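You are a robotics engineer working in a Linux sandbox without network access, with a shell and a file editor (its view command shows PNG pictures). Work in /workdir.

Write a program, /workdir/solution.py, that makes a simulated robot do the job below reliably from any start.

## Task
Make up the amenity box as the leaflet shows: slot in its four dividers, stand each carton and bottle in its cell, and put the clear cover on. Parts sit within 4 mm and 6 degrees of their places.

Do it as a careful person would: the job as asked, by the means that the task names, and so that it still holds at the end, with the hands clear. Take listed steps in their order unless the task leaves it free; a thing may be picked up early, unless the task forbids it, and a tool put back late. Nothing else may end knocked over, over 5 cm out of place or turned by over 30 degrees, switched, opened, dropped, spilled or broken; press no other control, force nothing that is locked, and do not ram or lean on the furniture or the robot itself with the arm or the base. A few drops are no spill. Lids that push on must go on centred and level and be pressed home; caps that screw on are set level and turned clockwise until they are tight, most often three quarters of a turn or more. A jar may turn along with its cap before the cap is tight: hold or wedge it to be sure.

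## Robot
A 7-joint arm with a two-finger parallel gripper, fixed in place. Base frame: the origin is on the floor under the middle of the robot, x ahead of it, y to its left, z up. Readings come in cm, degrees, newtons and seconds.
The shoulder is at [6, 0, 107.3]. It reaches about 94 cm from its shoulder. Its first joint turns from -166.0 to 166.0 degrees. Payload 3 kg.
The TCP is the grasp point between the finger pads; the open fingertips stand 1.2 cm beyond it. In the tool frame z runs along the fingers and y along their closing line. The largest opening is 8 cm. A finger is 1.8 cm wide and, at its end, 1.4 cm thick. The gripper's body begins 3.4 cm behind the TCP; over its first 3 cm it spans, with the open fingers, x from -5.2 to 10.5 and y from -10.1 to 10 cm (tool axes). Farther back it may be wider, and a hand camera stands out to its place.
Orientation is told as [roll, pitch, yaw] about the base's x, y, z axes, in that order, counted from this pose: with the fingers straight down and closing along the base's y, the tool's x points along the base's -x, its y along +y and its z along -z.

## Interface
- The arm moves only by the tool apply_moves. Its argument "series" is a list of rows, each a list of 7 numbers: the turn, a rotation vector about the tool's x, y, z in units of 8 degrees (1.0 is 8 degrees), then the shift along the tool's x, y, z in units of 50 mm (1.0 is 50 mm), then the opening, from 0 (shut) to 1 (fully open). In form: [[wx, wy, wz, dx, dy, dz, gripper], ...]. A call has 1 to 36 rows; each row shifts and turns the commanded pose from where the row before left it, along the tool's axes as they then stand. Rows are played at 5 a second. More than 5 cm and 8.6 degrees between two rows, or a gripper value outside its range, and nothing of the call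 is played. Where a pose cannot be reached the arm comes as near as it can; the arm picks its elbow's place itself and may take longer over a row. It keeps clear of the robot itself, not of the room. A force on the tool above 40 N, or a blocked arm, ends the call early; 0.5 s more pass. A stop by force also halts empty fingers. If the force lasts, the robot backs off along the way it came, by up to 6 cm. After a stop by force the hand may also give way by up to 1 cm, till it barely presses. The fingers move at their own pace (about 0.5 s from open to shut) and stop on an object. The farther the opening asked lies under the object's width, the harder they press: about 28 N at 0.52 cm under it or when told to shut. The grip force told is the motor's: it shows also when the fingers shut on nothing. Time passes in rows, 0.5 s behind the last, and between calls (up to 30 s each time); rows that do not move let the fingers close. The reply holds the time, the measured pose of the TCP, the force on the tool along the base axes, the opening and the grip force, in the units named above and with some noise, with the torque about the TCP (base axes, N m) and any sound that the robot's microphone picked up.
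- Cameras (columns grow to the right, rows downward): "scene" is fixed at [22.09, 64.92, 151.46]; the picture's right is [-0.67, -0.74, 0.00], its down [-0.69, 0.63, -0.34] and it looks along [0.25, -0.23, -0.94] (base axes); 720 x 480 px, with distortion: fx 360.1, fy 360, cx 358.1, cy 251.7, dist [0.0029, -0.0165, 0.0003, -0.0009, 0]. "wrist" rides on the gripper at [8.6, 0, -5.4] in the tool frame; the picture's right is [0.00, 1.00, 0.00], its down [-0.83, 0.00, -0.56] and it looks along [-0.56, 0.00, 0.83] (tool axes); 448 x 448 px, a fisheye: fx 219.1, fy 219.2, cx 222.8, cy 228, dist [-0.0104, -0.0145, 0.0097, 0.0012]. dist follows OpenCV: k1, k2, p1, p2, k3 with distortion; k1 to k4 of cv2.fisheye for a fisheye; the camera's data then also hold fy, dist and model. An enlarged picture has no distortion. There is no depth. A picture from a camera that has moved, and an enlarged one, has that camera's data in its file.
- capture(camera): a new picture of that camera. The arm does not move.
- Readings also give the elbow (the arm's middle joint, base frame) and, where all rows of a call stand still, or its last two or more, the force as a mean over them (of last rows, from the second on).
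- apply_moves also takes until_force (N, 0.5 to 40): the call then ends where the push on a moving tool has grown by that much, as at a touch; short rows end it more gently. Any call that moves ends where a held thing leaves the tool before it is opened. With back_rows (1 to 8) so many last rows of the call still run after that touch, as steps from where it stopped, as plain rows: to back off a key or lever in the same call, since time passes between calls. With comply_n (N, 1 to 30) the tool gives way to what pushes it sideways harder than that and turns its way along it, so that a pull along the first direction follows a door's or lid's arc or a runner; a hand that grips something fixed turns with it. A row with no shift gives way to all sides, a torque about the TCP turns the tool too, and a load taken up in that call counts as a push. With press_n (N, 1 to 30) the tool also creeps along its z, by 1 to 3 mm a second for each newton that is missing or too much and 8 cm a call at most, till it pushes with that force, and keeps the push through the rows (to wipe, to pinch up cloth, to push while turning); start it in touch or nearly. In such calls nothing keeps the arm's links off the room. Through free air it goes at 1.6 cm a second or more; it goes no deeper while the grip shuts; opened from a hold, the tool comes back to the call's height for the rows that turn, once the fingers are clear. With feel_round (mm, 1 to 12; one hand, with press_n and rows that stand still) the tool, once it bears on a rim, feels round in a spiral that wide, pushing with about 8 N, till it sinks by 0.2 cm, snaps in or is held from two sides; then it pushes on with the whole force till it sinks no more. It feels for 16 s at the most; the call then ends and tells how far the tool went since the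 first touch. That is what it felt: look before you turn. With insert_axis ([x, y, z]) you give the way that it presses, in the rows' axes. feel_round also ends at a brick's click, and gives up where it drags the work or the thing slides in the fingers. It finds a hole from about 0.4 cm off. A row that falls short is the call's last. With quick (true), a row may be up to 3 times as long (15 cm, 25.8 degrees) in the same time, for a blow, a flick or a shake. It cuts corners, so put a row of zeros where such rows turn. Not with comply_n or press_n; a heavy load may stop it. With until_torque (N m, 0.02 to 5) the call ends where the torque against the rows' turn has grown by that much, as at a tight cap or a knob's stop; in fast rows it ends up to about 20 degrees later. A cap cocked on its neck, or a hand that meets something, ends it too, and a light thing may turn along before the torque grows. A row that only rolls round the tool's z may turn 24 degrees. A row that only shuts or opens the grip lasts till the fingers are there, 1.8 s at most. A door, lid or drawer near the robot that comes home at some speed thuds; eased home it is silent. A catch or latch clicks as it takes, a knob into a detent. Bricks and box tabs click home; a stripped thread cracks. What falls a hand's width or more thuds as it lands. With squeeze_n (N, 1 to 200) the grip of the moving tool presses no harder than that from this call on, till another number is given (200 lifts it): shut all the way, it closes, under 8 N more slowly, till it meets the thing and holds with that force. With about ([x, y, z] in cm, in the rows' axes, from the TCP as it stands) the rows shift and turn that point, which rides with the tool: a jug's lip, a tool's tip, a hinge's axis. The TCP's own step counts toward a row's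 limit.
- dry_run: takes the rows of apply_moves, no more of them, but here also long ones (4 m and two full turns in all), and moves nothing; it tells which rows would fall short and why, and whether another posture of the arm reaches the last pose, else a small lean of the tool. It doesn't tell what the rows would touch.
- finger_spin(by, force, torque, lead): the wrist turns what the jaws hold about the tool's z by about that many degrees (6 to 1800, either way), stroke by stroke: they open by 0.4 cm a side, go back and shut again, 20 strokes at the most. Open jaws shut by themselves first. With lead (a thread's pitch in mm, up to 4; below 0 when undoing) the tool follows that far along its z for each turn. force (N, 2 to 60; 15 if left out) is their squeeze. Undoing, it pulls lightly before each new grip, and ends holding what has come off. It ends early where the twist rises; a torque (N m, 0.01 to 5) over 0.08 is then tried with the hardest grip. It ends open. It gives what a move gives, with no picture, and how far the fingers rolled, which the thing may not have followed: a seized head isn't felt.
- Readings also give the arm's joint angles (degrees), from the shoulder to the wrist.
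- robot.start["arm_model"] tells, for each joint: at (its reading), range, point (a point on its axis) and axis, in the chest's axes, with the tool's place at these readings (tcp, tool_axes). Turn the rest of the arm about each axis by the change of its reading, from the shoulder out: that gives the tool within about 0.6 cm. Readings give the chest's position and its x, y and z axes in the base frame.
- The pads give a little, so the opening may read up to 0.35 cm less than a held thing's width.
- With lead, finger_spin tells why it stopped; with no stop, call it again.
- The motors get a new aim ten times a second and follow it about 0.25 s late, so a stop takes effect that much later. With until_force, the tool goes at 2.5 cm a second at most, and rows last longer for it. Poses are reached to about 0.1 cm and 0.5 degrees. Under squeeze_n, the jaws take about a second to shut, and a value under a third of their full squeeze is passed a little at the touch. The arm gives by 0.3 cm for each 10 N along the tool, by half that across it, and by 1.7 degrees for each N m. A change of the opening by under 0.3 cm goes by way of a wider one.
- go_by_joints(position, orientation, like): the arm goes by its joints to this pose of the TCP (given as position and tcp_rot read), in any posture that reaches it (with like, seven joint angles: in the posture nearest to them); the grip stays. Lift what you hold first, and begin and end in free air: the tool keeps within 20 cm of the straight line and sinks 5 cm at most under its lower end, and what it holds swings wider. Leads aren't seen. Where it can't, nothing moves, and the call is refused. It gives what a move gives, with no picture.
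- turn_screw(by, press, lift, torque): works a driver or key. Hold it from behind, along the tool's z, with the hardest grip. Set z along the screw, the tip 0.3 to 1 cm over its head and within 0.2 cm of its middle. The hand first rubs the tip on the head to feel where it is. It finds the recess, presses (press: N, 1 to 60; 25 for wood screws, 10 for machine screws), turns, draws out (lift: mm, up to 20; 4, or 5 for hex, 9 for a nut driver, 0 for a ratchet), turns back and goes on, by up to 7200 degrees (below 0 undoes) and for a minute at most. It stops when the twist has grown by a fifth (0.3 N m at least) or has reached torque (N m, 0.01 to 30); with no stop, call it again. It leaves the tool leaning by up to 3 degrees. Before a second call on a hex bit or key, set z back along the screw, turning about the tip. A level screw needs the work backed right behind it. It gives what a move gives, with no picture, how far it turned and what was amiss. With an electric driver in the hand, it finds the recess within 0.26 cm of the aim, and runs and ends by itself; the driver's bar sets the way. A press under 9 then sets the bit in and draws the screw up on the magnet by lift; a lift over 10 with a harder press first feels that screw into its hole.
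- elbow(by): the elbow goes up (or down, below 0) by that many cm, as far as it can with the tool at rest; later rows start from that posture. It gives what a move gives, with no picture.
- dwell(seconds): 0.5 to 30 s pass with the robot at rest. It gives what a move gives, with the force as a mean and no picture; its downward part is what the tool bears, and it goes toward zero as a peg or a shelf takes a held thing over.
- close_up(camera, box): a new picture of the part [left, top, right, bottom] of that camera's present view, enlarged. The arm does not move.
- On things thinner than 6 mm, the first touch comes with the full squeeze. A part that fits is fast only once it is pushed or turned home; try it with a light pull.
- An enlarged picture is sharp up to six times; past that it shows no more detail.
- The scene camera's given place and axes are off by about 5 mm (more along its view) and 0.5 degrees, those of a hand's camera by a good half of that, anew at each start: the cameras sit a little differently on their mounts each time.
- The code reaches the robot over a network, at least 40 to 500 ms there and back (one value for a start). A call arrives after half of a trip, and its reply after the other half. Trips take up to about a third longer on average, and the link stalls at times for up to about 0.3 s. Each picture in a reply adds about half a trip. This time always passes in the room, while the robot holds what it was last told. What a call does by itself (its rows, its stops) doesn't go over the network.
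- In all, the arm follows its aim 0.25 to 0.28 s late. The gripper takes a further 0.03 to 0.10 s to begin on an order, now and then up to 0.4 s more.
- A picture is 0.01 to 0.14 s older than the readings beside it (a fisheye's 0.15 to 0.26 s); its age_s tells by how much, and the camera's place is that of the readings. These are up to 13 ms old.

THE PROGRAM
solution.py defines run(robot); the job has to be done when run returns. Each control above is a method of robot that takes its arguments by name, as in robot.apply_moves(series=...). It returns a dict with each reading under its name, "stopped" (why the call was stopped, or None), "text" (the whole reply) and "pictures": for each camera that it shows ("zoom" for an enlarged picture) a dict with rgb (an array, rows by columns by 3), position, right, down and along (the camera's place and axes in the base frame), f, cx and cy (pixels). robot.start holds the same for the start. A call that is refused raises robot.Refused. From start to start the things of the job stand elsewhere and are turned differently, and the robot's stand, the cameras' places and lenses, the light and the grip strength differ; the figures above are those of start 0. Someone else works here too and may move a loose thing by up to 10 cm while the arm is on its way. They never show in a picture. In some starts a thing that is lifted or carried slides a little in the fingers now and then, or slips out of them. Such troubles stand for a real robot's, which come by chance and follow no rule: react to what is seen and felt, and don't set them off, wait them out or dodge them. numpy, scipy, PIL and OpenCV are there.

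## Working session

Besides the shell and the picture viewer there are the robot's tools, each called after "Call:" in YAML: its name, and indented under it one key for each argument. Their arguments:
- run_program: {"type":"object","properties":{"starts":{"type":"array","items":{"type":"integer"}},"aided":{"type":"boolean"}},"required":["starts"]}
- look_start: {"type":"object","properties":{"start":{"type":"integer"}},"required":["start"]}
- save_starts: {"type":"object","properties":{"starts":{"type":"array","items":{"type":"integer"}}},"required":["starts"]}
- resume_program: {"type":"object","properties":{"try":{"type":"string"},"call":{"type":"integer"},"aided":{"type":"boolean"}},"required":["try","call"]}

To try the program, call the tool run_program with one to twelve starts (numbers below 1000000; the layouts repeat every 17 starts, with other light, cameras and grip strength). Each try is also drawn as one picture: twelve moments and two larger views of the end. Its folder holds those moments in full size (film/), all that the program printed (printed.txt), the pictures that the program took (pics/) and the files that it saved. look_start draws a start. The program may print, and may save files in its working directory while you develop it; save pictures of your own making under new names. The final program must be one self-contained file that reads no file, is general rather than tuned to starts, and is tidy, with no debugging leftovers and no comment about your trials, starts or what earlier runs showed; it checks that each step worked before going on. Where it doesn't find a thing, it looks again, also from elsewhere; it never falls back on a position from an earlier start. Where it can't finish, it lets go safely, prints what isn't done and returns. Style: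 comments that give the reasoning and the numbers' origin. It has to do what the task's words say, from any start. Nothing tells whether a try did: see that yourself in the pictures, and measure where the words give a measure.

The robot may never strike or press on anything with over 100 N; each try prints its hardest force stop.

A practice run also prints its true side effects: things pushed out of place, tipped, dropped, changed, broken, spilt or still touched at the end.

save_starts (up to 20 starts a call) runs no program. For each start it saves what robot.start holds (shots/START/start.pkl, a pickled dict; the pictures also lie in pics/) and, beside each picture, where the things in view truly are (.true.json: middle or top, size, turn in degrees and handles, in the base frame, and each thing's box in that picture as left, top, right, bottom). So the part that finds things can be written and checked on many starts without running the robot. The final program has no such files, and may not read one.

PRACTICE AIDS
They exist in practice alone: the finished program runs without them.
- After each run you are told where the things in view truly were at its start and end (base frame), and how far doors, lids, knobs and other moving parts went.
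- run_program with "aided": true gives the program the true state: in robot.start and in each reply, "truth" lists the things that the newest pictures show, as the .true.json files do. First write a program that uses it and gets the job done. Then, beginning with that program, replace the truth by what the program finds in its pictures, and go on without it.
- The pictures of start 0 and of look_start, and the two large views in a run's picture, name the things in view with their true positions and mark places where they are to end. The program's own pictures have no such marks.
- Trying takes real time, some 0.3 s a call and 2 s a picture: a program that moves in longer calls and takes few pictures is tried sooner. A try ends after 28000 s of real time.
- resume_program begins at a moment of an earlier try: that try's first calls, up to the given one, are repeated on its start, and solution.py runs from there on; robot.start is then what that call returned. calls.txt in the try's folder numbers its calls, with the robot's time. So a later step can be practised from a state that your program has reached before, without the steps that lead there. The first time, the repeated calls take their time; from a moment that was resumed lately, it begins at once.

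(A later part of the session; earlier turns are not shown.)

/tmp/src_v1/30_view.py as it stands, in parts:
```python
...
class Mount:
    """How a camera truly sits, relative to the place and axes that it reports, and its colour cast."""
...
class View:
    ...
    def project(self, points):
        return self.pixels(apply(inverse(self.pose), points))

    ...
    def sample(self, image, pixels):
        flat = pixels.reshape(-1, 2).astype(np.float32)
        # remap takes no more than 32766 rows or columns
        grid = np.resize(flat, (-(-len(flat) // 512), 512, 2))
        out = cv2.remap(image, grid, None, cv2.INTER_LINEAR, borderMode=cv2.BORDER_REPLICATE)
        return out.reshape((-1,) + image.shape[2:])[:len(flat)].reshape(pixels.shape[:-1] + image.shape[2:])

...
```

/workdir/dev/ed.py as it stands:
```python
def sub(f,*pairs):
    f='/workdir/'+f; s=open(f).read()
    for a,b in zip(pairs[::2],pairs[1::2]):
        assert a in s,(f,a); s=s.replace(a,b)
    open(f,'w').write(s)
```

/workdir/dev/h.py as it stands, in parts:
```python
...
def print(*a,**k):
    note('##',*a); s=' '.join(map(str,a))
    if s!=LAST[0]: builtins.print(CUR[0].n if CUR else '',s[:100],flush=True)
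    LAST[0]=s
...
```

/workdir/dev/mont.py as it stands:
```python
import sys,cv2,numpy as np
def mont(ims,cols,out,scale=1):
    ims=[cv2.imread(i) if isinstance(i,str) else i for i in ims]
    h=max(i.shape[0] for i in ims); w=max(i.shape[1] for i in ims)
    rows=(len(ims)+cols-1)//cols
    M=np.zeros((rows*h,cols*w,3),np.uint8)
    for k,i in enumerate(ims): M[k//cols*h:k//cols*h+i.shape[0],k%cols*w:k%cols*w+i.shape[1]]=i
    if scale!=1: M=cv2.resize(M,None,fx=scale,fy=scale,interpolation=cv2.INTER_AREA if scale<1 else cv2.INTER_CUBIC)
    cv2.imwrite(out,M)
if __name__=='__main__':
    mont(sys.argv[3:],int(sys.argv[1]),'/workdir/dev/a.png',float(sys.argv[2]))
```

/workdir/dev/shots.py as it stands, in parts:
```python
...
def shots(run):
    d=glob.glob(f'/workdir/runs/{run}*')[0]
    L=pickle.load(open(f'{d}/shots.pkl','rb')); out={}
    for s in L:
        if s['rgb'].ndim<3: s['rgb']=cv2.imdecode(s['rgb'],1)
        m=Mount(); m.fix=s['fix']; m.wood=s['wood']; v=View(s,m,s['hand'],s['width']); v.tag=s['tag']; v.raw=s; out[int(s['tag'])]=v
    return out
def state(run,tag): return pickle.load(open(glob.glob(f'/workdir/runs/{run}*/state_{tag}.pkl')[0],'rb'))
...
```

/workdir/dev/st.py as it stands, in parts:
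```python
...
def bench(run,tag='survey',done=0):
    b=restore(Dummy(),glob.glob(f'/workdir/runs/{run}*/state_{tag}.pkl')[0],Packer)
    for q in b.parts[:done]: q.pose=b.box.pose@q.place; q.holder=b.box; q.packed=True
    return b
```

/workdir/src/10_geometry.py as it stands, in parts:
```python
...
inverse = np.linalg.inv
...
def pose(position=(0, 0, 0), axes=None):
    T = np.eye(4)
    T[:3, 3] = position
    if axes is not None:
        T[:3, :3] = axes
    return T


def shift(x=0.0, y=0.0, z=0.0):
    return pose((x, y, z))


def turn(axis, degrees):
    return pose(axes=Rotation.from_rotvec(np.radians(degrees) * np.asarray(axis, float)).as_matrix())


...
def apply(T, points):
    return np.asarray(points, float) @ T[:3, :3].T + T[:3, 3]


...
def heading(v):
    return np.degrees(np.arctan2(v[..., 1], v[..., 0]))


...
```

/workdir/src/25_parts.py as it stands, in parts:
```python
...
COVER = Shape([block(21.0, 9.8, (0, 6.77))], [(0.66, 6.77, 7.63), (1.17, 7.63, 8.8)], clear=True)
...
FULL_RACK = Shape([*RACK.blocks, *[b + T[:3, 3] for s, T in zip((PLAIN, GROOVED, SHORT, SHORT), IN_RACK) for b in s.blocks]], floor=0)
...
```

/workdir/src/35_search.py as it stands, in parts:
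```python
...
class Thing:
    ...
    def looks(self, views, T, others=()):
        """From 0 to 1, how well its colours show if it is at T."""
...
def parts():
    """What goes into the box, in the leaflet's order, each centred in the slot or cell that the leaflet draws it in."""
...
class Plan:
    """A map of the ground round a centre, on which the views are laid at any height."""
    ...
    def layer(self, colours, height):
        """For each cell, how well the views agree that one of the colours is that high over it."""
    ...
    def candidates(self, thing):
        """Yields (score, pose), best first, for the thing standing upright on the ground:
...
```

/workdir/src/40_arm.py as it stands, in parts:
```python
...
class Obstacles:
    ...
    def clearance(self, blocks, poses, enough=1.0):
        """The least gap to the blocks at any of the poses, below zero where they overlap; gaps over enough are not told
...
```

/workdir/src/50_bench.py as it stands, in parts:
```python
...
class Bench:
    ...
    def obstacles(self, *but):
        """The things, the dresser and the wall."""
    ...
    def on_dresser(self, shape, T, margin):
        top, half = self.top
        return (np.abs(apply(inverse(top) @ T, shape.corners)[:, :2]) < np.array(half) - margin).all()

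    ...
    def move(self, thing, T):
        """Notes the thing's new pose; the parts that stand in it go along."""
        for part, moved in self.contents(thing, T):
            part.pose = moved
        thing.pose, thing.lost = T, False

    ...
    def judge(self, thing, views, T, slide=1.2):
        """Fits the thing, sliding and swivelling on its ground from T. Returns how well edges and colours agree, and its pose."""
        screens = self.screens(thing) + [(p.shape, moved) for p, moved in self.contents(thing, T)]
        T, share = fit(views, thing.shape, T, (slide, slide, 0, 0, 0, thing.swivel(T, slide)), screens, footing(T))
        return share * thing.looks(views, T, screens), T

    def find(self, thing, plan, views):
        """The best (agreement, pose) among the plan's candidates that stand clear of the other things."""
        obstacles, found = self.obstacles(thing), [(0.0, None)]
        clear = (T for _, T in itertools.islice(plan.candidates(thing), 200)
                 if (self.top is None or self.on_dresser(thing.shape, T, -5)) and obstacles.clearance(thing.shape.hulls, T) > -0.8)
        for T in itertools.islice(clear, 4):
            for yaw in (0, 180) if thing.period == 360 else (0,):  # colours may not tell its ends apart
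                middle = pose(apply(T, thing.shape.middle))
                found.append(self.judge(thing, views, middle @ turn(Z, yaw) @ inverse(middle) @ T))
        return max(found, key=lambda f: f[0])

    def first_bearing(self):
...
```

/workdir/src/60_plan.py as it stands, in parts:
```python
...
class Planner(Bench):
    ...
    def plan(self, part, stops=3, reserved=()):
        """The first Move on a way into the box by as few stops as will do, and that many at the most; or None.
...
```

View /workdir/runs/029_start67/film.png

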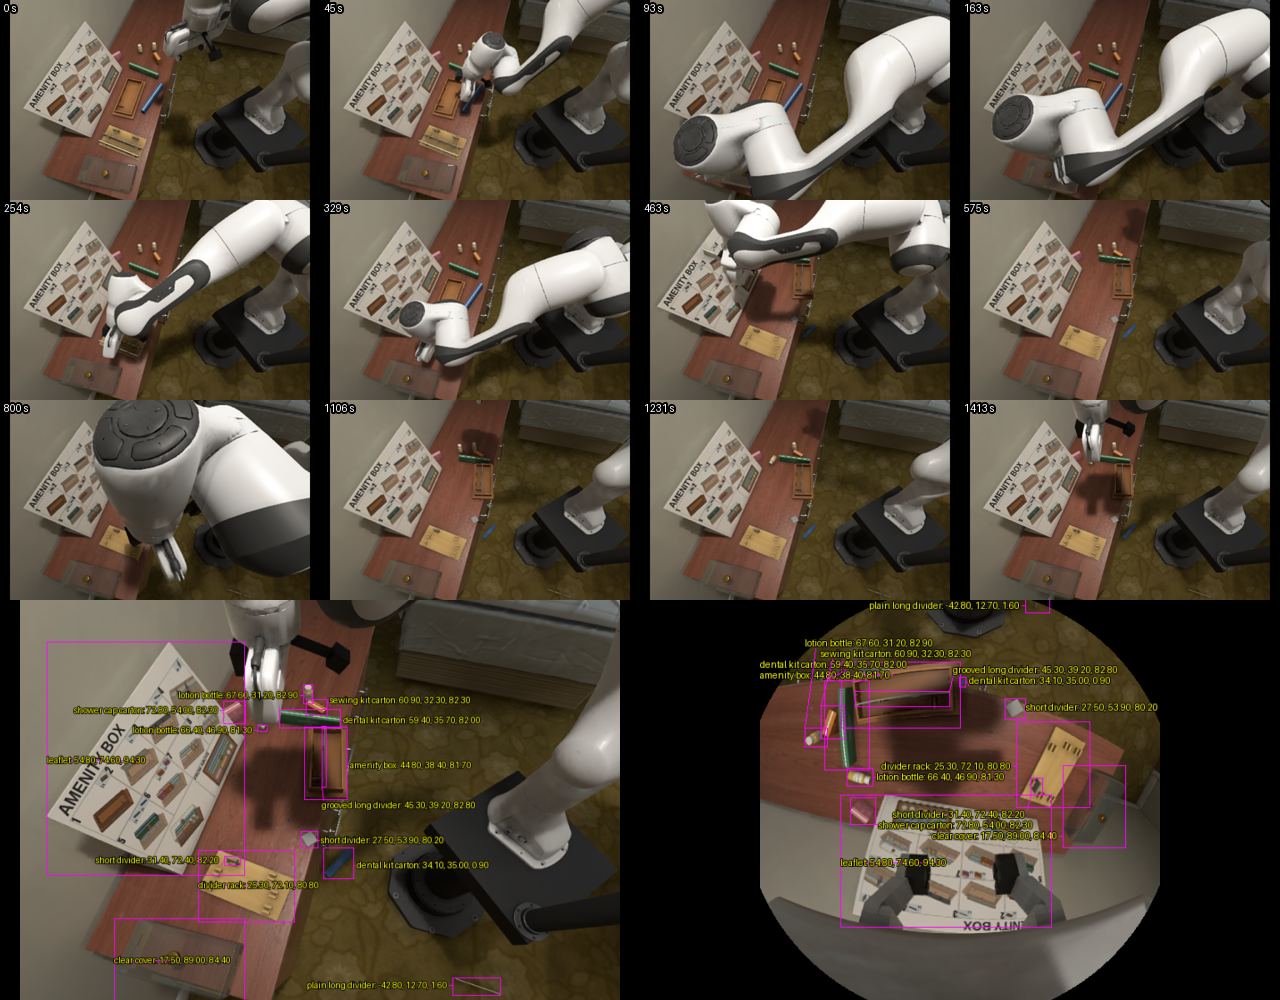

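```bash
cd /workdir; cat dev/shots.py dev/st.py dev/lib.py; sed -n 170,186p runs/029_start67/calls.txt | cut -c1-260; cat runs/029_start71/log.txt | cut -c1-200
```

```text
from lib import *
from model import draw
U=np.array([10,10,10,57.3,57.3,57.3])
def note(*a): print('   ',*a)
def shots(run):
    d=glob.glob(f'/workdir/runs/{run}*')[0]
    L=pickle.load(open(f'{d}/shots.pkl','rb')); out={}
    for s in L:
        if s['rgb'].ndim<3: s['rgb']=cv2.imdecode(s['rgb'],1)
        m=Mount(); m.fix=s['fix']; m.wood=s['wood']; v=View(s,m,s['hand'],s['width']); v.tag=s['tag']; v.raw=s; out[int(s['tag'])]=v
    return out
def state(run,tag): return pickle.load(open(glob.glob(f'/workdir/runs/{run}*/state_{tag}.pkl')[0],'rb'))
def items(v):
    th=[*fixtures(),*parts()]; ld=v.raw['load']; out=[]
    if v.raw['things'][3][0] is not None or v.raw['things'][3][1]: th[2].shape=RACK
    for k,(t,(T,p)) in enumerate(zip(th,v.raw['things'])):
        if ld and ld[0]==k-3: T=v.hand@ld[1]
        if T is not None: out.append((t.shape,T))
    return out
if __name__=='__main__':
    # shots.py RUN cols scale [-]call...   (negative: no overlay)
    S=shots(sys.argv[1])
    if len(sys.argv)==2: print(list(S)); sys.exit()
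    mont([draw(S[abs(int(a))],items(S[int(a)]) if int(a)>0 else [],float(sys.argv[3])) for a in sys.argv[4:] if abs(int(a)) in S],int(sys.argv[2]),'/workdir/dev/a.png')
from shots import *
import time
_n=note
exec(open('/workdir/dev/h.py').read().split('def dump')[0].replace("np.set_printoptions","0 and np.set_printoptions"))
class Dummy:
    start=None; Refused=RuntimeError
def bench(run,tag='survey',done=0):
    b=restore(Dummy(),glob.glob(f'/workdir/runs/{run}*/state_{tag}.pkl')[0],Packer)
    for q in b.parts[:done]: q.pose=b.box.pose@q.place; q.holder=b.box; q.packed=True
    return b
import glob,sys,pickle,json
sys.path.insert(0,'/workdir/dev')
for _f in sorted(glob.glob('/workdir/src/*.py')):
    exec(compile(open(_f).read(),_f,'exec'))
from mont import mont
np.set_printoptions(precision=3,suppress=True,linewidth=170)
def bright(rgb):
    im=rgb[:,:,::-1].astype(np.float32)
    return np.clip((im/max(np.percentile(im,99.5),60))**.8*250,0,255).astype(np.uint8).copy()
170 405.1 s close_up
171 409.7 s apply_moves
172 409.9 s close_up
173 420.2 s apply_moves
174 420.5 s close_up
175 421.9 s apply_moves
176 424.9 s apply_moves
177 426.5 s apply_moves
178 427.7 s apply_moves
179 429.3 s apply_moves
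180 430.8 s apply_moves
181 438.0 s apply_moves
182 443.1 s apply_moves
183 443.4 s close_up
184 444.6 s close_up
185 448.9 s apply_moves
186 449.2 s close_up
    19 spot box 0.50 (array([43.1, 56.1, 80. ]), array([0., 0., 1.]))
    29 spot leaflet 0.68 (array([52.2, 68.5, 80. ]), array([-0. , -0.3,  1. ]))
    29 [state survey at call 29]
    31 sight rack 0.71 0.82 [ 0.2  1.1  0.  -0.  -0.  -0. ]
    32 sight plain l 0.85 0.94 [ 0.1 -0.1  0.  -0.3  0.  -0. ]
    36 closed 0.34 of 0.40
    48 locate plain l 0.49 [29.7 73.   4.3] [ 0. -6. -8.]
    48    -> [29.  73.6  3. ] [0.  6.1 7.9]
    48 MOVE left bottle [0.  0.  5.6] w2.1/3.9 [-0. -0.] [0. 0.] None [0. 0. 1.]
    50 sight left bo 0.76 0.46 [-0.1  0.6 -0.   0.  -0.   0. ]
    52 reach [-0.9 -1.  -1.9] [ 0.3  0.7 -0.5]
    54 closed 2.03 of 2.10
    58 load 0.86 0.87 [ 0.1 -0.  -0.1  0.2 -1.  -0. ]
    60 set down [0.2 0.4 0.7] [ 0.4 -0.3  0.1]
    70 locate left bo 0.55 [68.  40.3  0. ] [-0.  0. 10.]
    70    -> [68.  40.3  3. ] [ 0.1 -0.  10. ]
    70 ## plain long divider: there is no way to take hold of the plain long divider
    78 locate plain l 0.46 [29.9 72.7  3.6] [-0.  7. -7.]
    78    -> [29.  73.5  2.8] [ 0.   7.4 -6.8]
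    78 MOVE blue dental kit [0.  0.  3.7] w1.8/3.6 [-0.  0.] [0. 0.] None [0. 0. 1.]
    80 sight blue de 0.82 0.95 [ 0.1  0.9  0.  -0.  -0.  -0.1]
    84 closed 1.8 of 1.80
    89 load 0.96 0.96 [ 0.1  0.1 -1.1  0.   0.3  0. ]
    91 set down [0.6 0.8 0.6] [ 0.4 -0.7  1.1]
    101 locate blue de 0.76 [73.6 30.4  0. ] [ 0. -0. 10.]
    101    -> [73.6 30.4  2. ] [ 0. -0. 10.]
    101 MOVE green dental kit [0.  0.  3.7] w1.8/3.6 [ 0. -0.] [0. 0.] None [0. 0. 1.]
    103 sight green d 0.83 0.91 [ 0.7 -0.2  0.   0.   0.  -0.1]
    107 closed 1.8 of 1.80
    112 load 0.96 0.96 [-0.5  0.1 -0.7  0.   0.3  0.2]
    114 set down [0.5 1.  0.3] [-0.4  0.7  0.4]
    124 locate green d 0.76 [58.  40.8  0. ] [-0. -0. 10.]
    124    -> [58.  40.8  2. ] [-0. -0. 10.]
    124 ## plain long divider: there is no way to take hold of the plain long divider
    132 locate plain l 0.83 [28.2 74.3  1.8] [  0. -10.   0.]
    132    -> [29.4 73.2  1.8] [ 0.  10.  -0.1]
    132 ## plain long divider: there is no way to take hold of the plain long divider
    140 locate plain l 0.51 [28.2 74.3  1.8] [0. 9. 3.]
    140    -> [29.4 73.2  1.8] [ -0.  -10.   -0.2]
    140 ## plain long divider: there is no way to take hold of the plain long divider
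    140 ## == plain long divider False 399.4
    140 MOVE grooved long divider [0.  0.  2.9] w0.4/2.2 [-0. -0.] [0. 0.] box [-0.  0.  1.]
    142 sight rack 0.59 0.56 [ 0.5  0.2  0.  -0.   0.   0. ]
    143 sight grooved 0.83 0.79 [ 0.1 -0.1  0.  -0.3  0.  -0.2]
    147 closed 0.34 of 0.40
    152 load 0.85 0.87 [-0.1  0.   0.2 -0.   0.5  0.1]
    153 box 0.67 [ 0.3 -0.1  0.1]
    157 load 0.85 0.88 [-0.   0.   0.1 -0.   0.2 -0. ] [ 3.4  0.1 -2.8  0.  -0.2 -0. ]
    158 box 0.70 [-0.2 -0.3 -0.2]
    162 load 0.85 0.89 [ 0.3  0.   0.  -0.   0.1 -0.1] [ 0.2  0.  -2.7  0.  -1.1 -0.1]
    162 slide 0.00 high -0.05 0.01 [-1.   0.2  0.1]
    163 end [-0.4  0.1 -0.4] [ 3.5 -1.   0.8]
    167 box 0.72 [-0.2  0.6  0.3]
    170 look_in 0.76 0.77 [ 0.3 -2.1 -0.  -2.7  0.2 -0.5] [0.5 2.9 0.5]
    170 == grooved long divider True 463.5
    172 sight rack 0.67 0.58 [-0.2 -0.1  0.   0.  -0.   0. ]
    173 sight left sh 0.87 0.81 [ 0.3  0.1 -0.  -0.1 -0.  -0. ]
    177 closed 0.34 of 0.40
    189 locate left sh 0.39 [25.2 67.7  1.6] [ 6. -8. -2.]
    189    -> [26.4 69.1  1.4] [-1.2 -8.7  4.8]
    189 MOVE left short divider [-0.1 -0.8  2.9] w3.2/5.0 [ 0. -0.] [ 0. -0.] None [-0. -1.  0.]
    191 sight left sh 0.32 0.93 [-3.2 -0.6 -1.8  0.9  6.8 -3.7]
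    191 ## left short divider: the left short divider is no longer where it was
    199 locate left sh 0.43 [27.  68.5  1.7] [ 0. 10.  0.]
    199    -> [25.8 69.6  1.8] [-0.  10.   0.6]
    199 MOVE left short divider [-0.   1.1  2.1] w3.2/5.0 [-0.  0.] [-0.  0.] None [-0.  1.  0.]
    201 sight left sh 0.38 0.94 [-0.6 -0.   0.1 -0.   0.6  0. ]
    201 ## left short divider: the left short divider is no longer where it was
    209 locate left sh 0.43 [24.8 70.8  1.9] [-0. 10. -0.]
    209    -> [25.9 69.7  1.8] [  0.  -10.    0.3]
    209 MOVE left short divider [ 0.  -1.2  1.9] w3.2/5.0 [0. 0.] [0. 0.] None [ 0. -1.  0.]
    211 sight left sh 0.42 0.95 [-0.3  0.   0.3  0.  -0.3  0. ]
    211 ## left short divider: the left short divider is no longer where it was
    219 locate left sh 0.42 [25.3 71.4  1.9] [-0. 10. -0.]
    219    -> [26.4 70.2  1.8] [  0.2 -10.    0.1]
    219 MOVE left short divider [ 0.  -1.2  0.9] w3.2/5.0 [0. 0.] [0. 0.] None [ 0. -1.  0.]
    221 sight left sh 0.39 0.95 [-1.1 -0.   0.4 -0.   0.6 -0. ]
    221 ## left short divider: the left short divider is no longer where it was
    221 ## == left short divider False 674.1
    223 sight blue de 0.84 0.93 [ 0.1  0.6  0.  -0.   0.  -0. ]
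    227 closed 1.8 of 1.80
    239 locate blue de 0.63 [71.2 32.8  0.9] [  0. -10.   0.]
    239    -> [69.5 33.8  0.9] [ 0. 10. -0.]
    239 MOVE blue dental kit [0.  0.7 2. ] w4.0/5.8 [  0.3 -30.2] [-0. 60.] None [-1.  0.  0.]
    241 sight blue de 0.85 0.90 [-0.2 -0.  -0.8  0.   0.1 -0. ]
    243 reach [-0.7  2.   0.6] [0.1 0.1 0. ]
    245 closed 3.95 of 4.00
    249 load 0.87 0.87 [-0.1  0.1 -0.2  0.2  0.2  0. ]
    251 set down [-0.   0.3  0.1] [-0.2  0.2  1.3]
    261 locate blue de 0.75 [61.1 24.8  9.2] [10.  0. -0.]
    261    -> [62.1 26.6  9.2] [10.  0. -0.]
    261 MOVE blue dental kit [6.  0.  3.5] w1.8/3.6 [-0.1 45. ] [ -0. -45.] box [-0.  0.  1.]
    263 sight blue de 0.84 0.96 [ 0.  -0.1  0.6 -0.  -0.   0. ]
    267 closed 1.77 of 1.80
    272 load 0.95 0.95 [-0.2  0.2  0.1  0.1  0.  -0. ]
    273 box 0.60 [-0.2 -0.8 -0.3]
    277 load 0.94 0.94 [-0.  -0.   0.   0.   0.1 -0. ]
    278 box 0.60 [-0.4 -0.9  0.3]
    282 load 0.91 0.92 [ 0.3  0.  -0.1 -0.  -0.1  0. ]
    282 slide 0.30 high -0.08 -0.00 [-0.4  0.8 -0.8]
    283 end [-0.  -0.6  3.2] [ 0.4 -0.1 -0.2]
    287 box 0.72 [ 0.2  1.2 -0.1]
    290 look_in 0.82 0.83 [-1.  -1.7  0.3 -0.7  0.2  0. ] [1.4 1.4 0.8]
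    290 == blue dental kit True 817.1
    292 sight shower  0.85 0.93 [1.4 0.8 0.  0.  0.  0.5]
    296 closed 2.23 of 2.30
    308 locate shower  0.74 [75.1 21.6  0.1] [ 0.  0. 10.]
    308    -> [75.1 21.6  2.4] [ 0.1  0.  10. ]
    308 MOVE shower cap [0.  0.  4.3] w2.3/4.1 [-0.   0.3] [0. 0.] box [ 0. -0.  1.]
    310 sight shower  0.86 0.93 [-0.1 -0.6  0.   0.   0.   0.2]
    314 closed 2.23 of 2.30
    318 load 0.93 0.93 [-0.4  0.   0.  -0.3  0.3 -0. ]
    319 box 0.74 [ 0.3 -0.3 -0.1]
    322 load 0.90 0.91 [ 0.   0.  -0.  -0.1  0.1 -0.1]
    323 box 0.73 [0.1 0.1 0. ]
    326 load 0.92 0.92 [-0.4 -0.   0.2  0.  -0.6  0.1]
    326 slide 0.30 high -0.10 -0.04 [ 0.2 -0.5  0.2]
    327 end [-0.3 -0.9  3.9] [ 0.   0.5 -0.4]
    331 box 0.62 [-0.3  0.5  0.2]
    334 look_in 0.82 0.71 [ 0.9 -0.7  0.3 -0.6  0.   0.4] [0.9 1.1 0.4]
    334 == shower cap True 903.3
    336 sight left bo 0.81 0.51 [ 0.4  0.5 -0.  -0.  -0.   0. ]
    340 closed 1.99 of 2.10
    352 locate left bo 0.51 [70.  39.6  1.3] [-3. 10.  0.]
    352    -> [67.2 40.4  1.4] [10.  -0.   0.1]
    352 MOVE green dental kit [0.  0.  3.7] w1.8/3.6 [ 0.1 -0. ] [0. 0.] None [0. 0. 1.]
    354 sight green d 0.84 0.89 [ 0.1 -0.2 -0.   0.   0.  -0. ]
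    358 closed 1.79 of 1.80
    363 load 0.96 0.96 [-0.3  0.1 -0.7  0.   0.2  0.1]
    365 set down [-0.4 -0.1  0.6] [0.7 0.4 0.9]
    375 locate green d 0.76 [72.4 32.5  0. ] [-0.  0. 10.]
    375    -> [72.4 32.5  2. ] [-0.  0. 10.]
    375 MOVE left bottle [0.2 0.  2.7] w2.7/4.5 [-0.  52.6] [ -0. -37.] box [0. 0. 1.]
    377 sight left bo 0.76 0.36 [-0.  -0.3  0.3  0.  -0.   0. ]
    379 reach [ 1.  -1.3 -1.7] [-0.8  0.2 -0.2]
    381 closed 2.57 of 2.66
    385 load 0.76 0.80 [-1.1  0.   0.3 -0.2 -0.4  0.2] [-1.2  0.1  0.1 -0.1 -3.1  0.1]
    386 box 0.63 [ 0.4 -0.1 -0.2]
    389 load 0.78 0.82 [-0.4 -0.   0.2  0.1 -0.1 -0.1] [-0.6  0.   0.4  0.   1.3 -0. ]
    390 box 0.76 [ 0.8 -0.5  0. ]
    393 load 0.72 0.80 [-0.3  0.   0.1 -0.1 -0.1  0.1] [-2.9 -0.  -2.  -0.1  0.5  0. ]
    393 slide 1.35 high 0.36 0.39 [-0.1 -1.  -0.4]
    394 end [-0.2  0.6 15.2] [-0.7  1.1  0.7]
    398 box 0.63 [-1.4  0.5  0.1]
    401 look_in 0.79 0.42 [ 1.  -0.4  0.  -0.   0.1 -0. ] [0.6 0.9 0.1]
    401 == left bottle True 1043.7
```

```bash
cd /workdir/dev; python3 shots.py 029_start67; python3 shots.py 029_start67 4 0.7 -166 -168 -170 -172 174 -183 184 -186 -188 -190 -192; ls ../runs/029_start67 ../runs/029_start67/film
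```

```text
[1, 3, 4, 6, 7, 9, 10, 12, 13, 15, 16, 18, 19, 21, 23, 25, 27, 29, 31, 32, 37, 39, 41, 43, 46, 48, 50, 52, 54, 56, 58, 60, 62, 64, 67, 69, 71, 73, 75, 77, 82, 84, 86, 88, 91, 96, 98, 100, 102, 105, 109, 115, 119, 123, 125, 126, 134, 135, 136, 139, 140, 141, 144, 145, 150, 151, 153, 155, 156, 166, 168, 170, 172, 174, 183, 184, 186, 188, 190, 192, 195, 196, 198, 199, 201, 202, 204, 205, 207, 208, 210, 211, 213, 215, 217, 219, 222, 223, 225, 226, 228, 229, 231, 232, 234, 235, 237, 238, 240, 242, 244, 246, 249, 250, 252, 253, 255, 256, 258, 259, 261, 262, 264, 265, 267, 269, 271, 273, 276, 277, 279, 280, 282, 283, 285, 286, 288, 289, 291, 292, 294, 295, 298, 299, 303, 308, 310, 312, 314, 316, 318, 320, 322, 324, 326, 327, 329, 330, 332, 333, 335, 336, 338, 339, 341, 342, 344, 346, 348, 350, 353, 354, 356, 357, 359, 360, 362, 363, 365, 366, 368, 369, 371, 373, 375, 377, 380, 381, 383, 384, 386, 387, 389, 390, 392, 393, 395, 396, 398, 400, 402, 404, 407, 408, 410, 411, 413, 414, 416, 417, 419, 420, 422, 423, 425, 427, 429, 431, 434, 435, 437, 438, 440, 441, 443, 444, 446, 447, 449, 450, 452, 454, 456, 458, 461, 462, 464, 465, 467, 468, 470, 471, 473, 474, 476, 477, 479, 481, 483, 485, 488, 489, 491, 492, 494, 495, 497, 498, 500, 501, 503, 504, 506, 508, 510, 512, 515, 516, 518, 519, 521, 522, 524, 525, 527, 528, 530, 531, 533, 543, 545, 547, 549, 552, 553, 555, 556, 558, 559, 561, 562, 564, 565, 567, 568, 570, 572, 574, 576, 579, 580, 582, 583, 585, 586, 588, 589, 592, 594, 596, 598, 601, 602, 604, 605, 607, 608, 610, 611, 613, 614, 616, 617, 619, 621, 623, 625, 628, 629, 631, 632, 634, 635, 637, 638, 640, 641, 643, 644, 646, 648, 650, 652, 655, 656, 658, 659, 661, 662, 664, 665, 667, 668, 670, 671, 673, 674]
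../runs/029_start67:
calls.txt
film
film.png
log.txt
pics
printed.txt
shots.pkl
solution.py
state_survey.pkl

../runs/029_start67/film:
00_0s.png
01_45s.png
02_93s.png
03_163s.png
04_254s.png
05_329s.png
06_463s.png
07_575s.png
08_800s.png
09_1106s.png
10_1231s.png
11_1413s.png
```

View /workdir/dev/a.png

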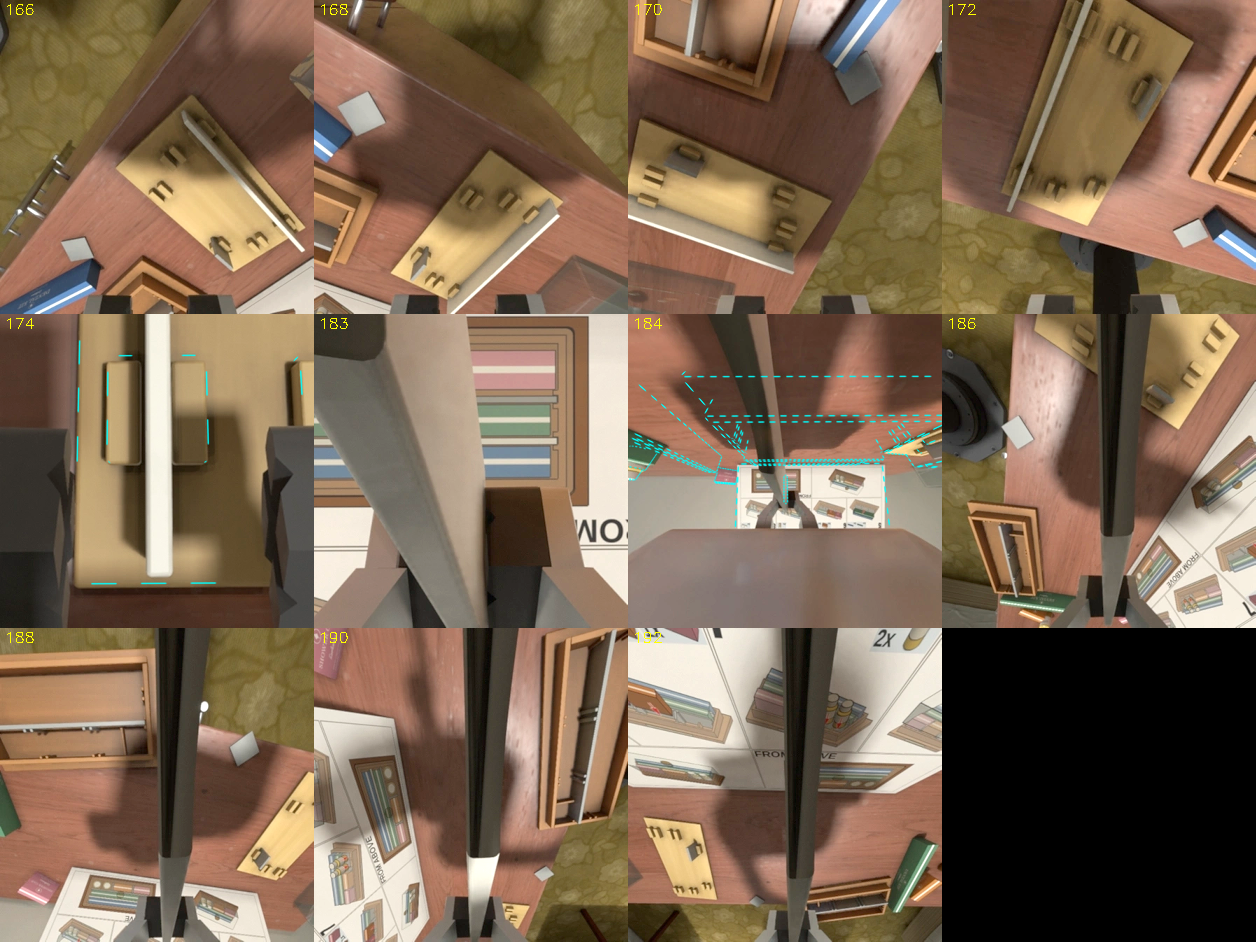

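```bash
cd /workdir; grep -H -i "slip\|left the tool" runs/*/log.txt runs/*/printed.txt | cut -c1-220 | head -50; cat dev/top.py; cat dev/t34.py dev/t36.py
```

```text
runs/024_start55/log.txt:    235 STOP stopped in row 3: the held thing left the tool; the commanded pose is now the measured one
runs/024_start55/log.txt:    235 SLIP sewing kit [80.1 41.3  8. ] 382.7
runs/024_start55/log.txt:    235 ## sewing kit: the sewing kit slipped out of the fingers
runs/024_start55/log.txt:    314 SLIP cover [35.4 85.7  8.1] 531.4
runs/024_start55/log.txt:    314 ## cover: the cover slipped out of the fingers
runs/024_start55/log.txt:    315 STOP stopped in row 2: the held thing left the tool; the commanded pose is now the measured one
runs/024_start55/log.txt:    315 ## cover: the move was stopped: stopped in row 2: the held thing left the tool; the commanded pose is now the measured one
runs/024_start57/log.txt:    260 STOP stopped in row 23: the held thing left the tool; the commanded pose is now the measured on
runs/024_start57/log.txt:    260 SLIP sewing kit [55.6 50.8  8.3] 467.5
runs/024_start57/log.txt:    260 ## sewing kit: the sewing kit slipped out of the fingers
runs/011_start42/printed.txt:<run_path>.Trouble: the move was stopped: stopped in row 8: the held thing left the tool; the commanded pose is now the measured one
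runs/012_start42/printed.txt:8 False 0.0 21.9 [-0.7  1.5  0.5] stopped in row 1: the held thing left the tool; the commanded pose is now the measured one
runs/024_start55/printed.txt:235 sewing kit: the sewing kit slipped out of the fingers
runs/024_start55/printed.txt:314 cover: the cover slipped out of the fingers
runs/024_start55/printed.txt:315 cover: the move was stopped: stopped in row 2: the held thing left the tool; the commanded pose is n
runs/024_start57/printed.txt:260 sewing kit: the sewing kit slipped out of the fingers
def topview(b,c,extra=(),R=14,k=22):
    im=np.full((2*R*k,2*R*k,3),255,np.uint8)
    def poly(blocks,T,col,w=1):
        for bl in blocks:
            P=apply(T,spread(*bl.T)); q=((P[:,:2]-c[:2])*[1,-1]+R)*k
            cv2.polylines(im,[cv2.convexHull(q.astype(np.int32))],True,col,w)
    for bl,T in b.solids(): poly(bl,T,(0,0,0))
    for bl,T,col in extra: poly(bl,T,col)
    return im
# offline: plan the recovery of each recorded drop
from t31 import *
import lib
def desc(b,m):
    A=m.part.pose@m.grasp.tool; B=m.berth.pose@m.grasp.tool
    f=lambda T:f'{lean_of(T)[1]:.0f}/{lean_of(T)[0]:.0f}@{b.arm.spin(T):.0f}'
    return f"{m.part.name[:5]} {'ROUGH '*int(m.grasp.span>m.grasp.width)}w{m.grasp.span:.1f} x{m.grasp.tool[0,3]:.0f} {f(A)}>{f(B)} {m.berth.holder.name if m.berth.holder else 'd%.0f'%gap(m.part.pose,m.berth.pose)[0]} up{'xyz'[np.abs(m.berth.pose[2,:3]).argmax()]}"
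def solve(b,p):
    out=[]
    for _ in range(6):
        try: m=b.next_move(p)
        except Trouble: out.append('NONE'); break
        out.append(desc(b,m)); m.part.pose=m.berth.pose; m.part.holder=m.berth.holder
        if m.grasp.span>m.grasp.width and not m.berth.holder:
            r=max([r for _,r in p.rests() if np.ptp(apply(r,p.shape.corners)[:,1])>1],key=lambda r:r[2,:3]@p.pose[2,:3]); c=apply(p.pose,p.shape.core); A=p.pose[:3,:3]@r[:3,:3].T
            p.pose=shift(*c[:2],b.ground)@turn(Z,heading(A[:,0]))@r
        if m.berth.holder is b.box: break
    return out
if __name__=='__main__':
  lib.note=lambda *a:0
  F='/tmp/loc.pkl'; C=pickle.load(open(F,'rb')) if os.path.exists(F) else {}
  for run,b,k,p,V,tr in cases(RUNS):
    if sys.argv[1:] and f'{run[-2:]}:{k}' not in sys.argv: continue
    if (run,k) not in C: C[run,k]=b.locate(p,V,np.r_[apply(p.pose,p.shape.middle)[:2],b.ground],18); pickle.dump(C,open(F,'wb'))
    a,T=C[run,k]
    if T is None or (T[2,2]>.99 and T[2,3]<80.3): continue
    T=raised(T,np.clip(-b.obstacles(p).clearance(p.shape.hulls,T),0,.2)); p.pose,p.lost,p.holder=T,False,None
    t0=time.time(); o=solve(b,p); print(run[-2:],k,f'{time.time()-t0:.0f}s',' | '.join(o),flush=True)
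from t34 import *
import signal
from builtins import print
lib.note=lambda *a:0
C=pickle.load(open('/tmp/loc.pkl','rb'))
F='/workdir/dev/dropcases.pkl'
if not os.path.exists(F):
    pickle.dump([(run,k,[(None if t.lost else t.pose,t.holder and t.holder.name) for t in (b.leaflet,b.box,b.rack,*b.parts)],C[run,k][1]) for run,b,k,p,V,tr in cases(RUNS)],open(F,'wb'))
def hnd(*a): raise TimeoutError
signal.signal(signal.SIGALRM,hnd)
import st; st.note=lambda *a:0
def case(run,k,things,T):
    b=bench(run)
    for t,(P,h) in zip((b.leaflet,b.box,b.rack,*b.parts),things): t.lost=P is None; t.pose=P if P is not None else t.pose; t.holder=h and getattr(b,h)
    p=b.parts[k]; T=raised(T,np.clip(-b.obstacles(p).clearance(p.shape.hulls,T),0,.2)); p.pose,p.lost,p.holder=T,False,None
    return b,p
CASES=[c for c in pickle.load(open(F,'rb')) if not (c[3] is None or (c[3][2,2]>.99 and c[3][2,3]<80.3))]
if __name__=='__main__':
  for c in CASES:
    if sys.argv[1:] and f'{c[0][-2:]}:{c[1]}' not in sys.argv: continue
    b,p=case(*c); t0=time.time(); signal.alarm(60)
    try: o=solve(b,p)
    except TimeoutError: o=['TIMEOUT']
    signal.alarm(0); print(c[0][-2:],c[1],f'{time.time()-t0:.0f}s',' | '.join(o),flush=True)
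```

```bash
cd /workdir/dev; python3 shots.py 029_start67 3 0.9 -7 -10 -13 -6 -9 -12 
```

```text
(no output)
```

View /workdir/dev/a.png

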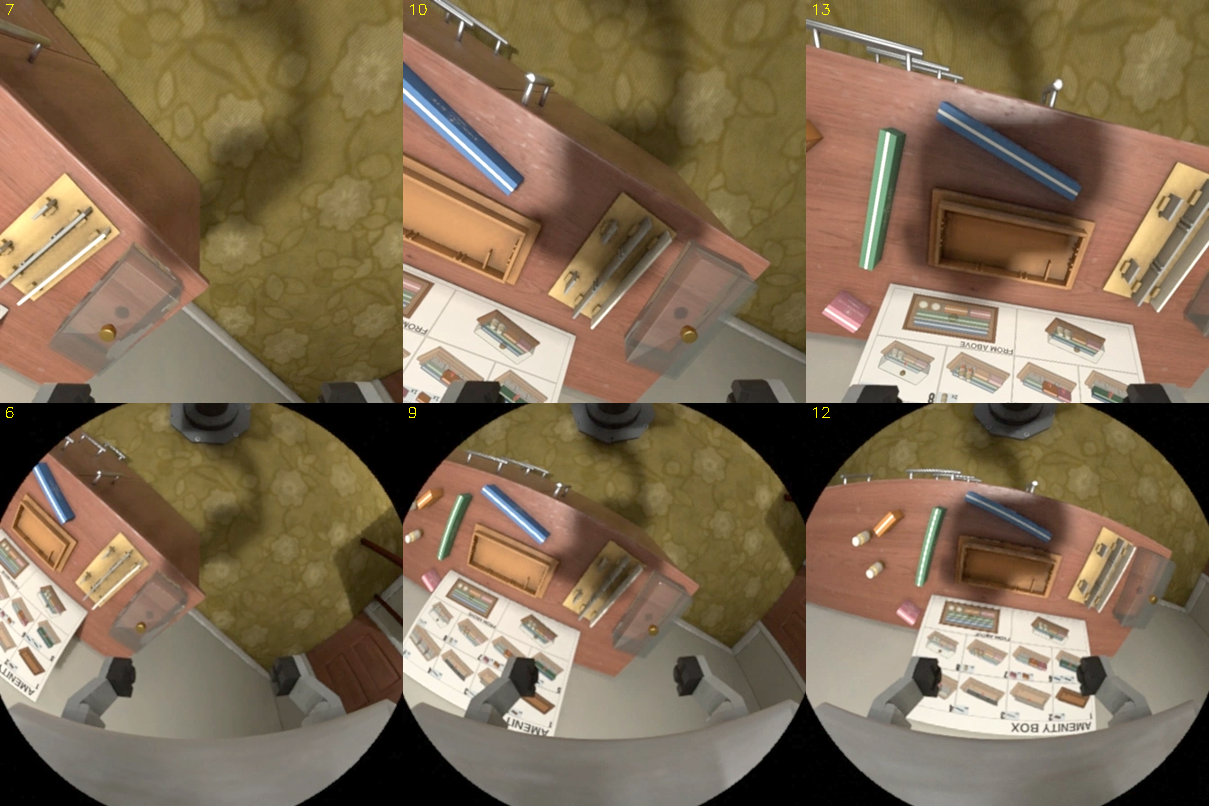

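```bash
cd /workdir/dev; cat > t40.py <<'E'
from st import *
import lib
from builtins import print
def views(run):
    S=shots(run); ks=sorted(k for k in S if k<=state(run,'survey')['n'])
    wide=[k for k in ks if S[k].model=='fisheye'][-5:]
    st=state(run,'survey'); m=Mount(); m.fix=st['fix']; m.wood=st['wood']
    for v in S.values(): v.mount=m
    return [S[k] for k in wide],[S[k+1] for k in wide]
if __name__=='__main__':
    run=sys.argv[1]; b=bench(run); W,C=views(run); plan=Plan(W,b.box.pose[:3,3],55); cov=b.parts[-1]; cov.lost=True
    ob=b.obstacles(cov)
    for s,T in itertools.islice(plan.candidates(cov),12):
        a,T2=b.judge(cov,C,T)
        print(f'{s:.2f}',T[:3,3],heading(T[:3,0]).round(),f'clear {ob.clearance(cov.shape.hulls,T):.1f}',b.on_dresser(cov.shape,T,-5),f'{a:.2f}',T2[:3,3])
    T=shift(15.8,82.2,b.ground)@turn(Z,49); print('true',b.judge(cov,C,T),cov.looks(C,T),cov.looks(W,T))
    L=[plan.layer(('misty',),0.4),plan.layer(('misty',),6.4),plan.layer(('brass',),8.7),plan.layer(('wood',),0)]
    mont([cv2.cvtColor((np.clip(l,0,1)*255).astype(np.uint8),cv2.COLOR_GRAY2BGR) for l in L],4,'/workdir/dev/a.png')
    for v in W[:2]+C[:2]:
        print((v.sample(v.tint,v.project(apply(T,cov.marks[0][1])))-v.mount.wood).round(2)[::3].tolist())
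E
python3 t40.py 029_start67
```

```text
0.44 [-5.101 38.671 79.976] 129.0 clear 1.0 False 0.00 [-4.389 39.875 79.976]
0.41 [16.099 81.871 79.976] 0.0 clear -0.7 True 0.28 [15.837 82.145 79.976]
0.33 [ 6.499 81.071 79.976] 129.0 clear -0.0 False 0.09 [ 6.29  79.747 79.976]
0.32 [-4.301 41.471 79.976] 116.0 clear 1.0 False 0.00 [-4.401 42.568 79.976]
0.31 [ 4.899 78.671 79.976] 17.0 clear -0.0 False 0.11 [ 5.974 77.837 79.976]
0.30 [44.099 31.471 79.976] 133.0 clear -0.6 False 0.16 [44.433 31.332 79.976]
0.30 [ 4.899 82.671 79.976] 146.0 clear -0.0 False 0.10 [ 5.032 83.049 79.976]
0.29 [ 3.699 84.271 79.976] 146.0 clear -0.0 False 0.11 [ 3.229 84.583 79.976]
0.29 [21.299 35.471 79.976] 81.0 clear 1.0 False 0.00 [20.634 35.831 79.976]
0.29 [ 6.899 78.671 79.976] 39.0 clear -0.0 False 0.05 [ 8.446 78.339 79.976]
0.27 [46.499 27.471 79.976] 133.0 clear -0.0 False 0.14 [46.002 26.611 79.976]
0.26 [42.099 19.871 79.976] 124.0 clear 1.0 False 0.00 [42.928 19.561 79.976]
true (0.5167312143662169, array([[ 0.66 , -0.751, -0.   , 15.843],
       [ 0.751,  0.66 ,  0.   , 82.125],
       [ 0.   , -0.   ,  1.   , 79.976],
       [ 0.   ,  0.   ,  0.   ,  1.   ]])) 0.7947088013777762 0.578559970459622
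[[-0.16, 0.01], [-0.19, 0.04], [-0.24, 0.07], [-0.2, 0.08], [-0.22, 0.09], [-0.29, 0.11], [-0.21, 0.09], [-0.24, 0.11], [-0.27, 0.09], [-0.34, 0.08]]
[[-0.2, 0.03], [-0.3, 0.02], [-0.21, 0.06], [-0.13, 0.1], [-0.18, 0.02], [-0.38, 0.09], [-0.06, -0.33], [-0.32, 0.13], [-0.26, 0.11], [-0.38, 0.1]]
[[-0.17, 0.01], [-0.27, 0.05], [-0.19, 0.09], [-0.19, 0.1], [-0.25, 0.1], [-0.3, 0.13], [-0.18, 0.09], [-0.26, 0.1], [-0.3, 0.08], [-0.36, 0.11]]
[[-0.21, 0.05], [-0.36, 0.03], [-0.2, 0.08], [-0.14, 0.07], [-0.21, -0.0], [-0.38, 0.13], [0.06, -0.3], [-0.35, 0.12], [-0.28, 0.12], [-0.39, 0.1]]
```

View /workdir/dev/a.png

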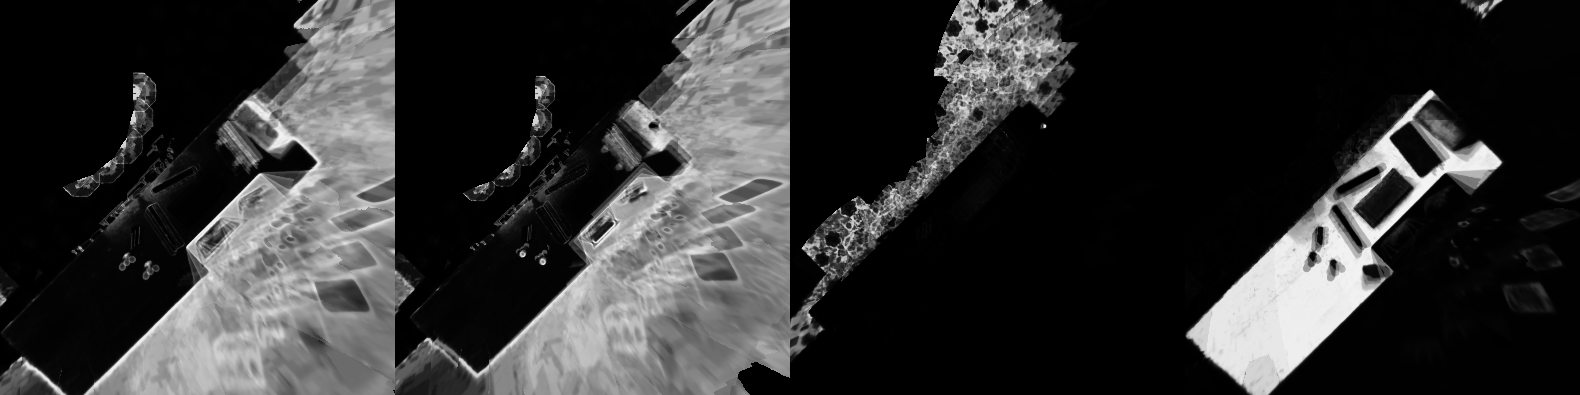

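```bash
cd /workdir/dev; cat ed.py; cat > /tmp/p1.py <<'E'
import sys; sys.path.insert(0,'/workdir/dev')
from ed import sub
sub('src/50_bench.py','''        obstacles, found = self.obstacles(thing), [(0.0, None)]
        clear = (T for _, T in itertools.islice(plan.candidates(thing), 200)
                 if (self.top is None or self.on_dresser(thing.shape, T, -5)) and obstacles.clearance(thing.shape.hulls, T) > -0.8)
        for T in itertools.islice(clear, 4):
            for yaw in (0, 180) if thing.period == 360 else (0,):  # colours may not tell its ends apart
                middle = pose(apply(T, thing.shape.middle))
                found.append(self.judge(thing, views, middle @ turn(Z, yaw) @ inverse(middle) @ T))
        return max(found, key=lambda f: f[0])
''','''        obstacles = self.obstacles(thing)

        def ways(T):
            # Colours may not tell a thing's ends apart, and the cover has the wall's: only its knob's place is sure.
            middle = pose(apply(T, thing.shape.middle))
            turned = [middle @ turn(Z, yaw) @ inverse(middle) @ T for yaw in range(0, thing.period or 1, 5 if thing.shape is COVER else 180)]
            clear = [W for W in turned if (self.top is None or self.on_dresser(thing.shape, W, -5))
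                     and obstacles.clearance(thing.shape.hulls, W) > -0.8]
            return sorted(clear, key=lambda W: -thing.looks(views, W))[:12]

        guesses = filter(None, (ways(T) for _, T in itertools.islice(plan.candidates(thing), 200)))
        found = [self.judge(thing, views, T) for guess in itertools.islice(guesses, 4) for T in guess]
        return max(found, key=lambda f: f[0], default=(0.0, None))
''')
E
cd /workdir; python3 /tmp/p1.py; cd dev; cat > t41.py <<'E'
# offline survey: agreements of every thing in all recorded surveys
from t40 import *
import os
for d in sorted(glob.glob('/workdir/runs/*/state_survey.pkl')):
    run=d.split('/')[-2]
    if not os.path.exists(os.path.dirname(d)+'/shots.pkl') or (sys.argv[1:] and not any(a in run for a in sys.argv[1:])): continue
    try: b=bench(run); W,C=views(run)
    except Exception as e: print(run,'skip',repr(e)[:50]); continue
    plan=Plan(W,b.box.pose[:3,3],55); old={t:t.pose for t in (b.rack,*b.parts)}
    for t in (b.rack,*b.parts): t.lost=True
    b.rack.shape=FULL_RACK; out=[]; t0=time.time()
    for t in (b.leaflet,b.rack,*b.parts[:3:-1]):
        t1=time.time(); a,T=b.find(t,plan,C)
        o=old.get(t,t.pose); dd=9.9 if o is None or T is None else np.linalg.norm((T-o)[:3,3])
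        out.append(f'{t.name[:3]} {a:.2f}'+(f'!{dd:.1f}' if dd>.3 else '')+(f' ({time.time()-t1:.0f}s)' if t.shape is COVER else ''))
        if T is not None: b.move(t,T)
    print(run,int(run[9:])%17,' '.join(out),f'{time.time()-t0:.0f}s',flush=True)
E
timeout 550 python3 t41.py 024 027 029
```

```text
def sub(f,*pairs):
    f='/workdir/'+f; s=open(f).read()
    for a,b in zip(pairs[::2],pairs[1::2]):
        assert a in s,(f,a); s=s.replace(a,b)
    open(f,'w').write(s)
024_start52 1 lea 0.67 rac 0.63 cov 0.57 (4s) rig 0.44 lef 0.44 sew 0.54 sho 0.76 gre 0.66 blu 0.66 11s
024_start53 2 lea 0.65 rac 0.62 cov 0.56 (6s) rig 0.46!14.0 lef 0.45!14.0 sew 0.59 sho 0.71 gre 0.65 blu 0.71 14s
024_start54 3 lea 0.67 rac 0.63 cov 0.57 (5s) rig 0.47 lef 0.43 sew 0.57 sho 0.75 gre 0.73 blu 0.76 15s
024_start55 4 lea 0.68 rac 0.65 cov 0.58 (7s) rig 0.50 lef 0.46 sew 0.64 sho 0.68 gre 0.76 blu 0.68 17s
024_start56 5 lea 0.57 rac 0.62 cov 0.51!9.9 (4s) rig 0.43 lef 0.40 sew 0.58 sho 0.58 gre 0.75 blu 0.65 14s
024_start57 6 lea 0.65 rac 0.68 cov 0.54 (3s) rig 0.44 lef 0.43 sew 0.57 sho 0.78 gre 0.70 blu 0.68 10s
027_start58 7 lea 0.61 rac 0.44!0.4 cov 0.56 (3s) rig 0.48!24.3 lef 0.45!24.3 sew 0.69 sho 0.62 gre 0.77 blu 0.64 10s
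027_start59 8 lea 0.65 rac 0.69 cov 0.00!9.9 (1s) rig 0.47!21.4 lef 0.45!21.4 sew 0.68 sho 0.78 gre 0.75 blu 0.74 8s
027_start60 9 lea 0.66 rac 0.68 cov 0.52 (4s) rig 0.45 lef 0.43 sew 0.51 sho 0.59 gre 0.73 blu 0.63 12s
027_start62 11 lea 0.66 rac 0.51 cov 0.50 (4s) rig 0.49 lef 0.46 sew 0.61 sho 0.66 gre 0.58 blu 0.64 12s
027_start63 12 lea 0.59 rac 0.62 cov 0.55 (4s) rig 0.49 lef 0.47 sew 0.55 sho 0.74 gre 0.74 blu 0.66 11s
027_start64 13 lea 0.56 rac 0.66 cov 0.54 (4s) rig 0.48 lef 0.39 sew 0.58 sho 0.47 gre 0.74 blu 0.70 14s
027_start65 14 lea 0.67 rac 0.65 cov 0.56 (4s) rig 0.47 lef 0.47 sew 0.49 sho 0.76 gre 0.72 blu 0.58 13s
027_start66 15 lea 0.59 rac 0.60 cov 0.57 (4s) rig 0.45 lef 0.30 sew 0.61 sho 0.71 gre 0.76 blu 0.70 12s
029_start67 16 lea 0.67 rac 0.69 cov 0.52!9.9 (4s) rig 0.48 lef 0.44 sew 0.68 sho 0.73 gre 0.62 blu 0.76 13s
029_start71 3 lea 0.68 rac 0.53 cov 0.47 (5s) rig 0.47 lef 0.43 sew 0.53 sho 0.68 gre 0.68 blu 0.70 13s
```

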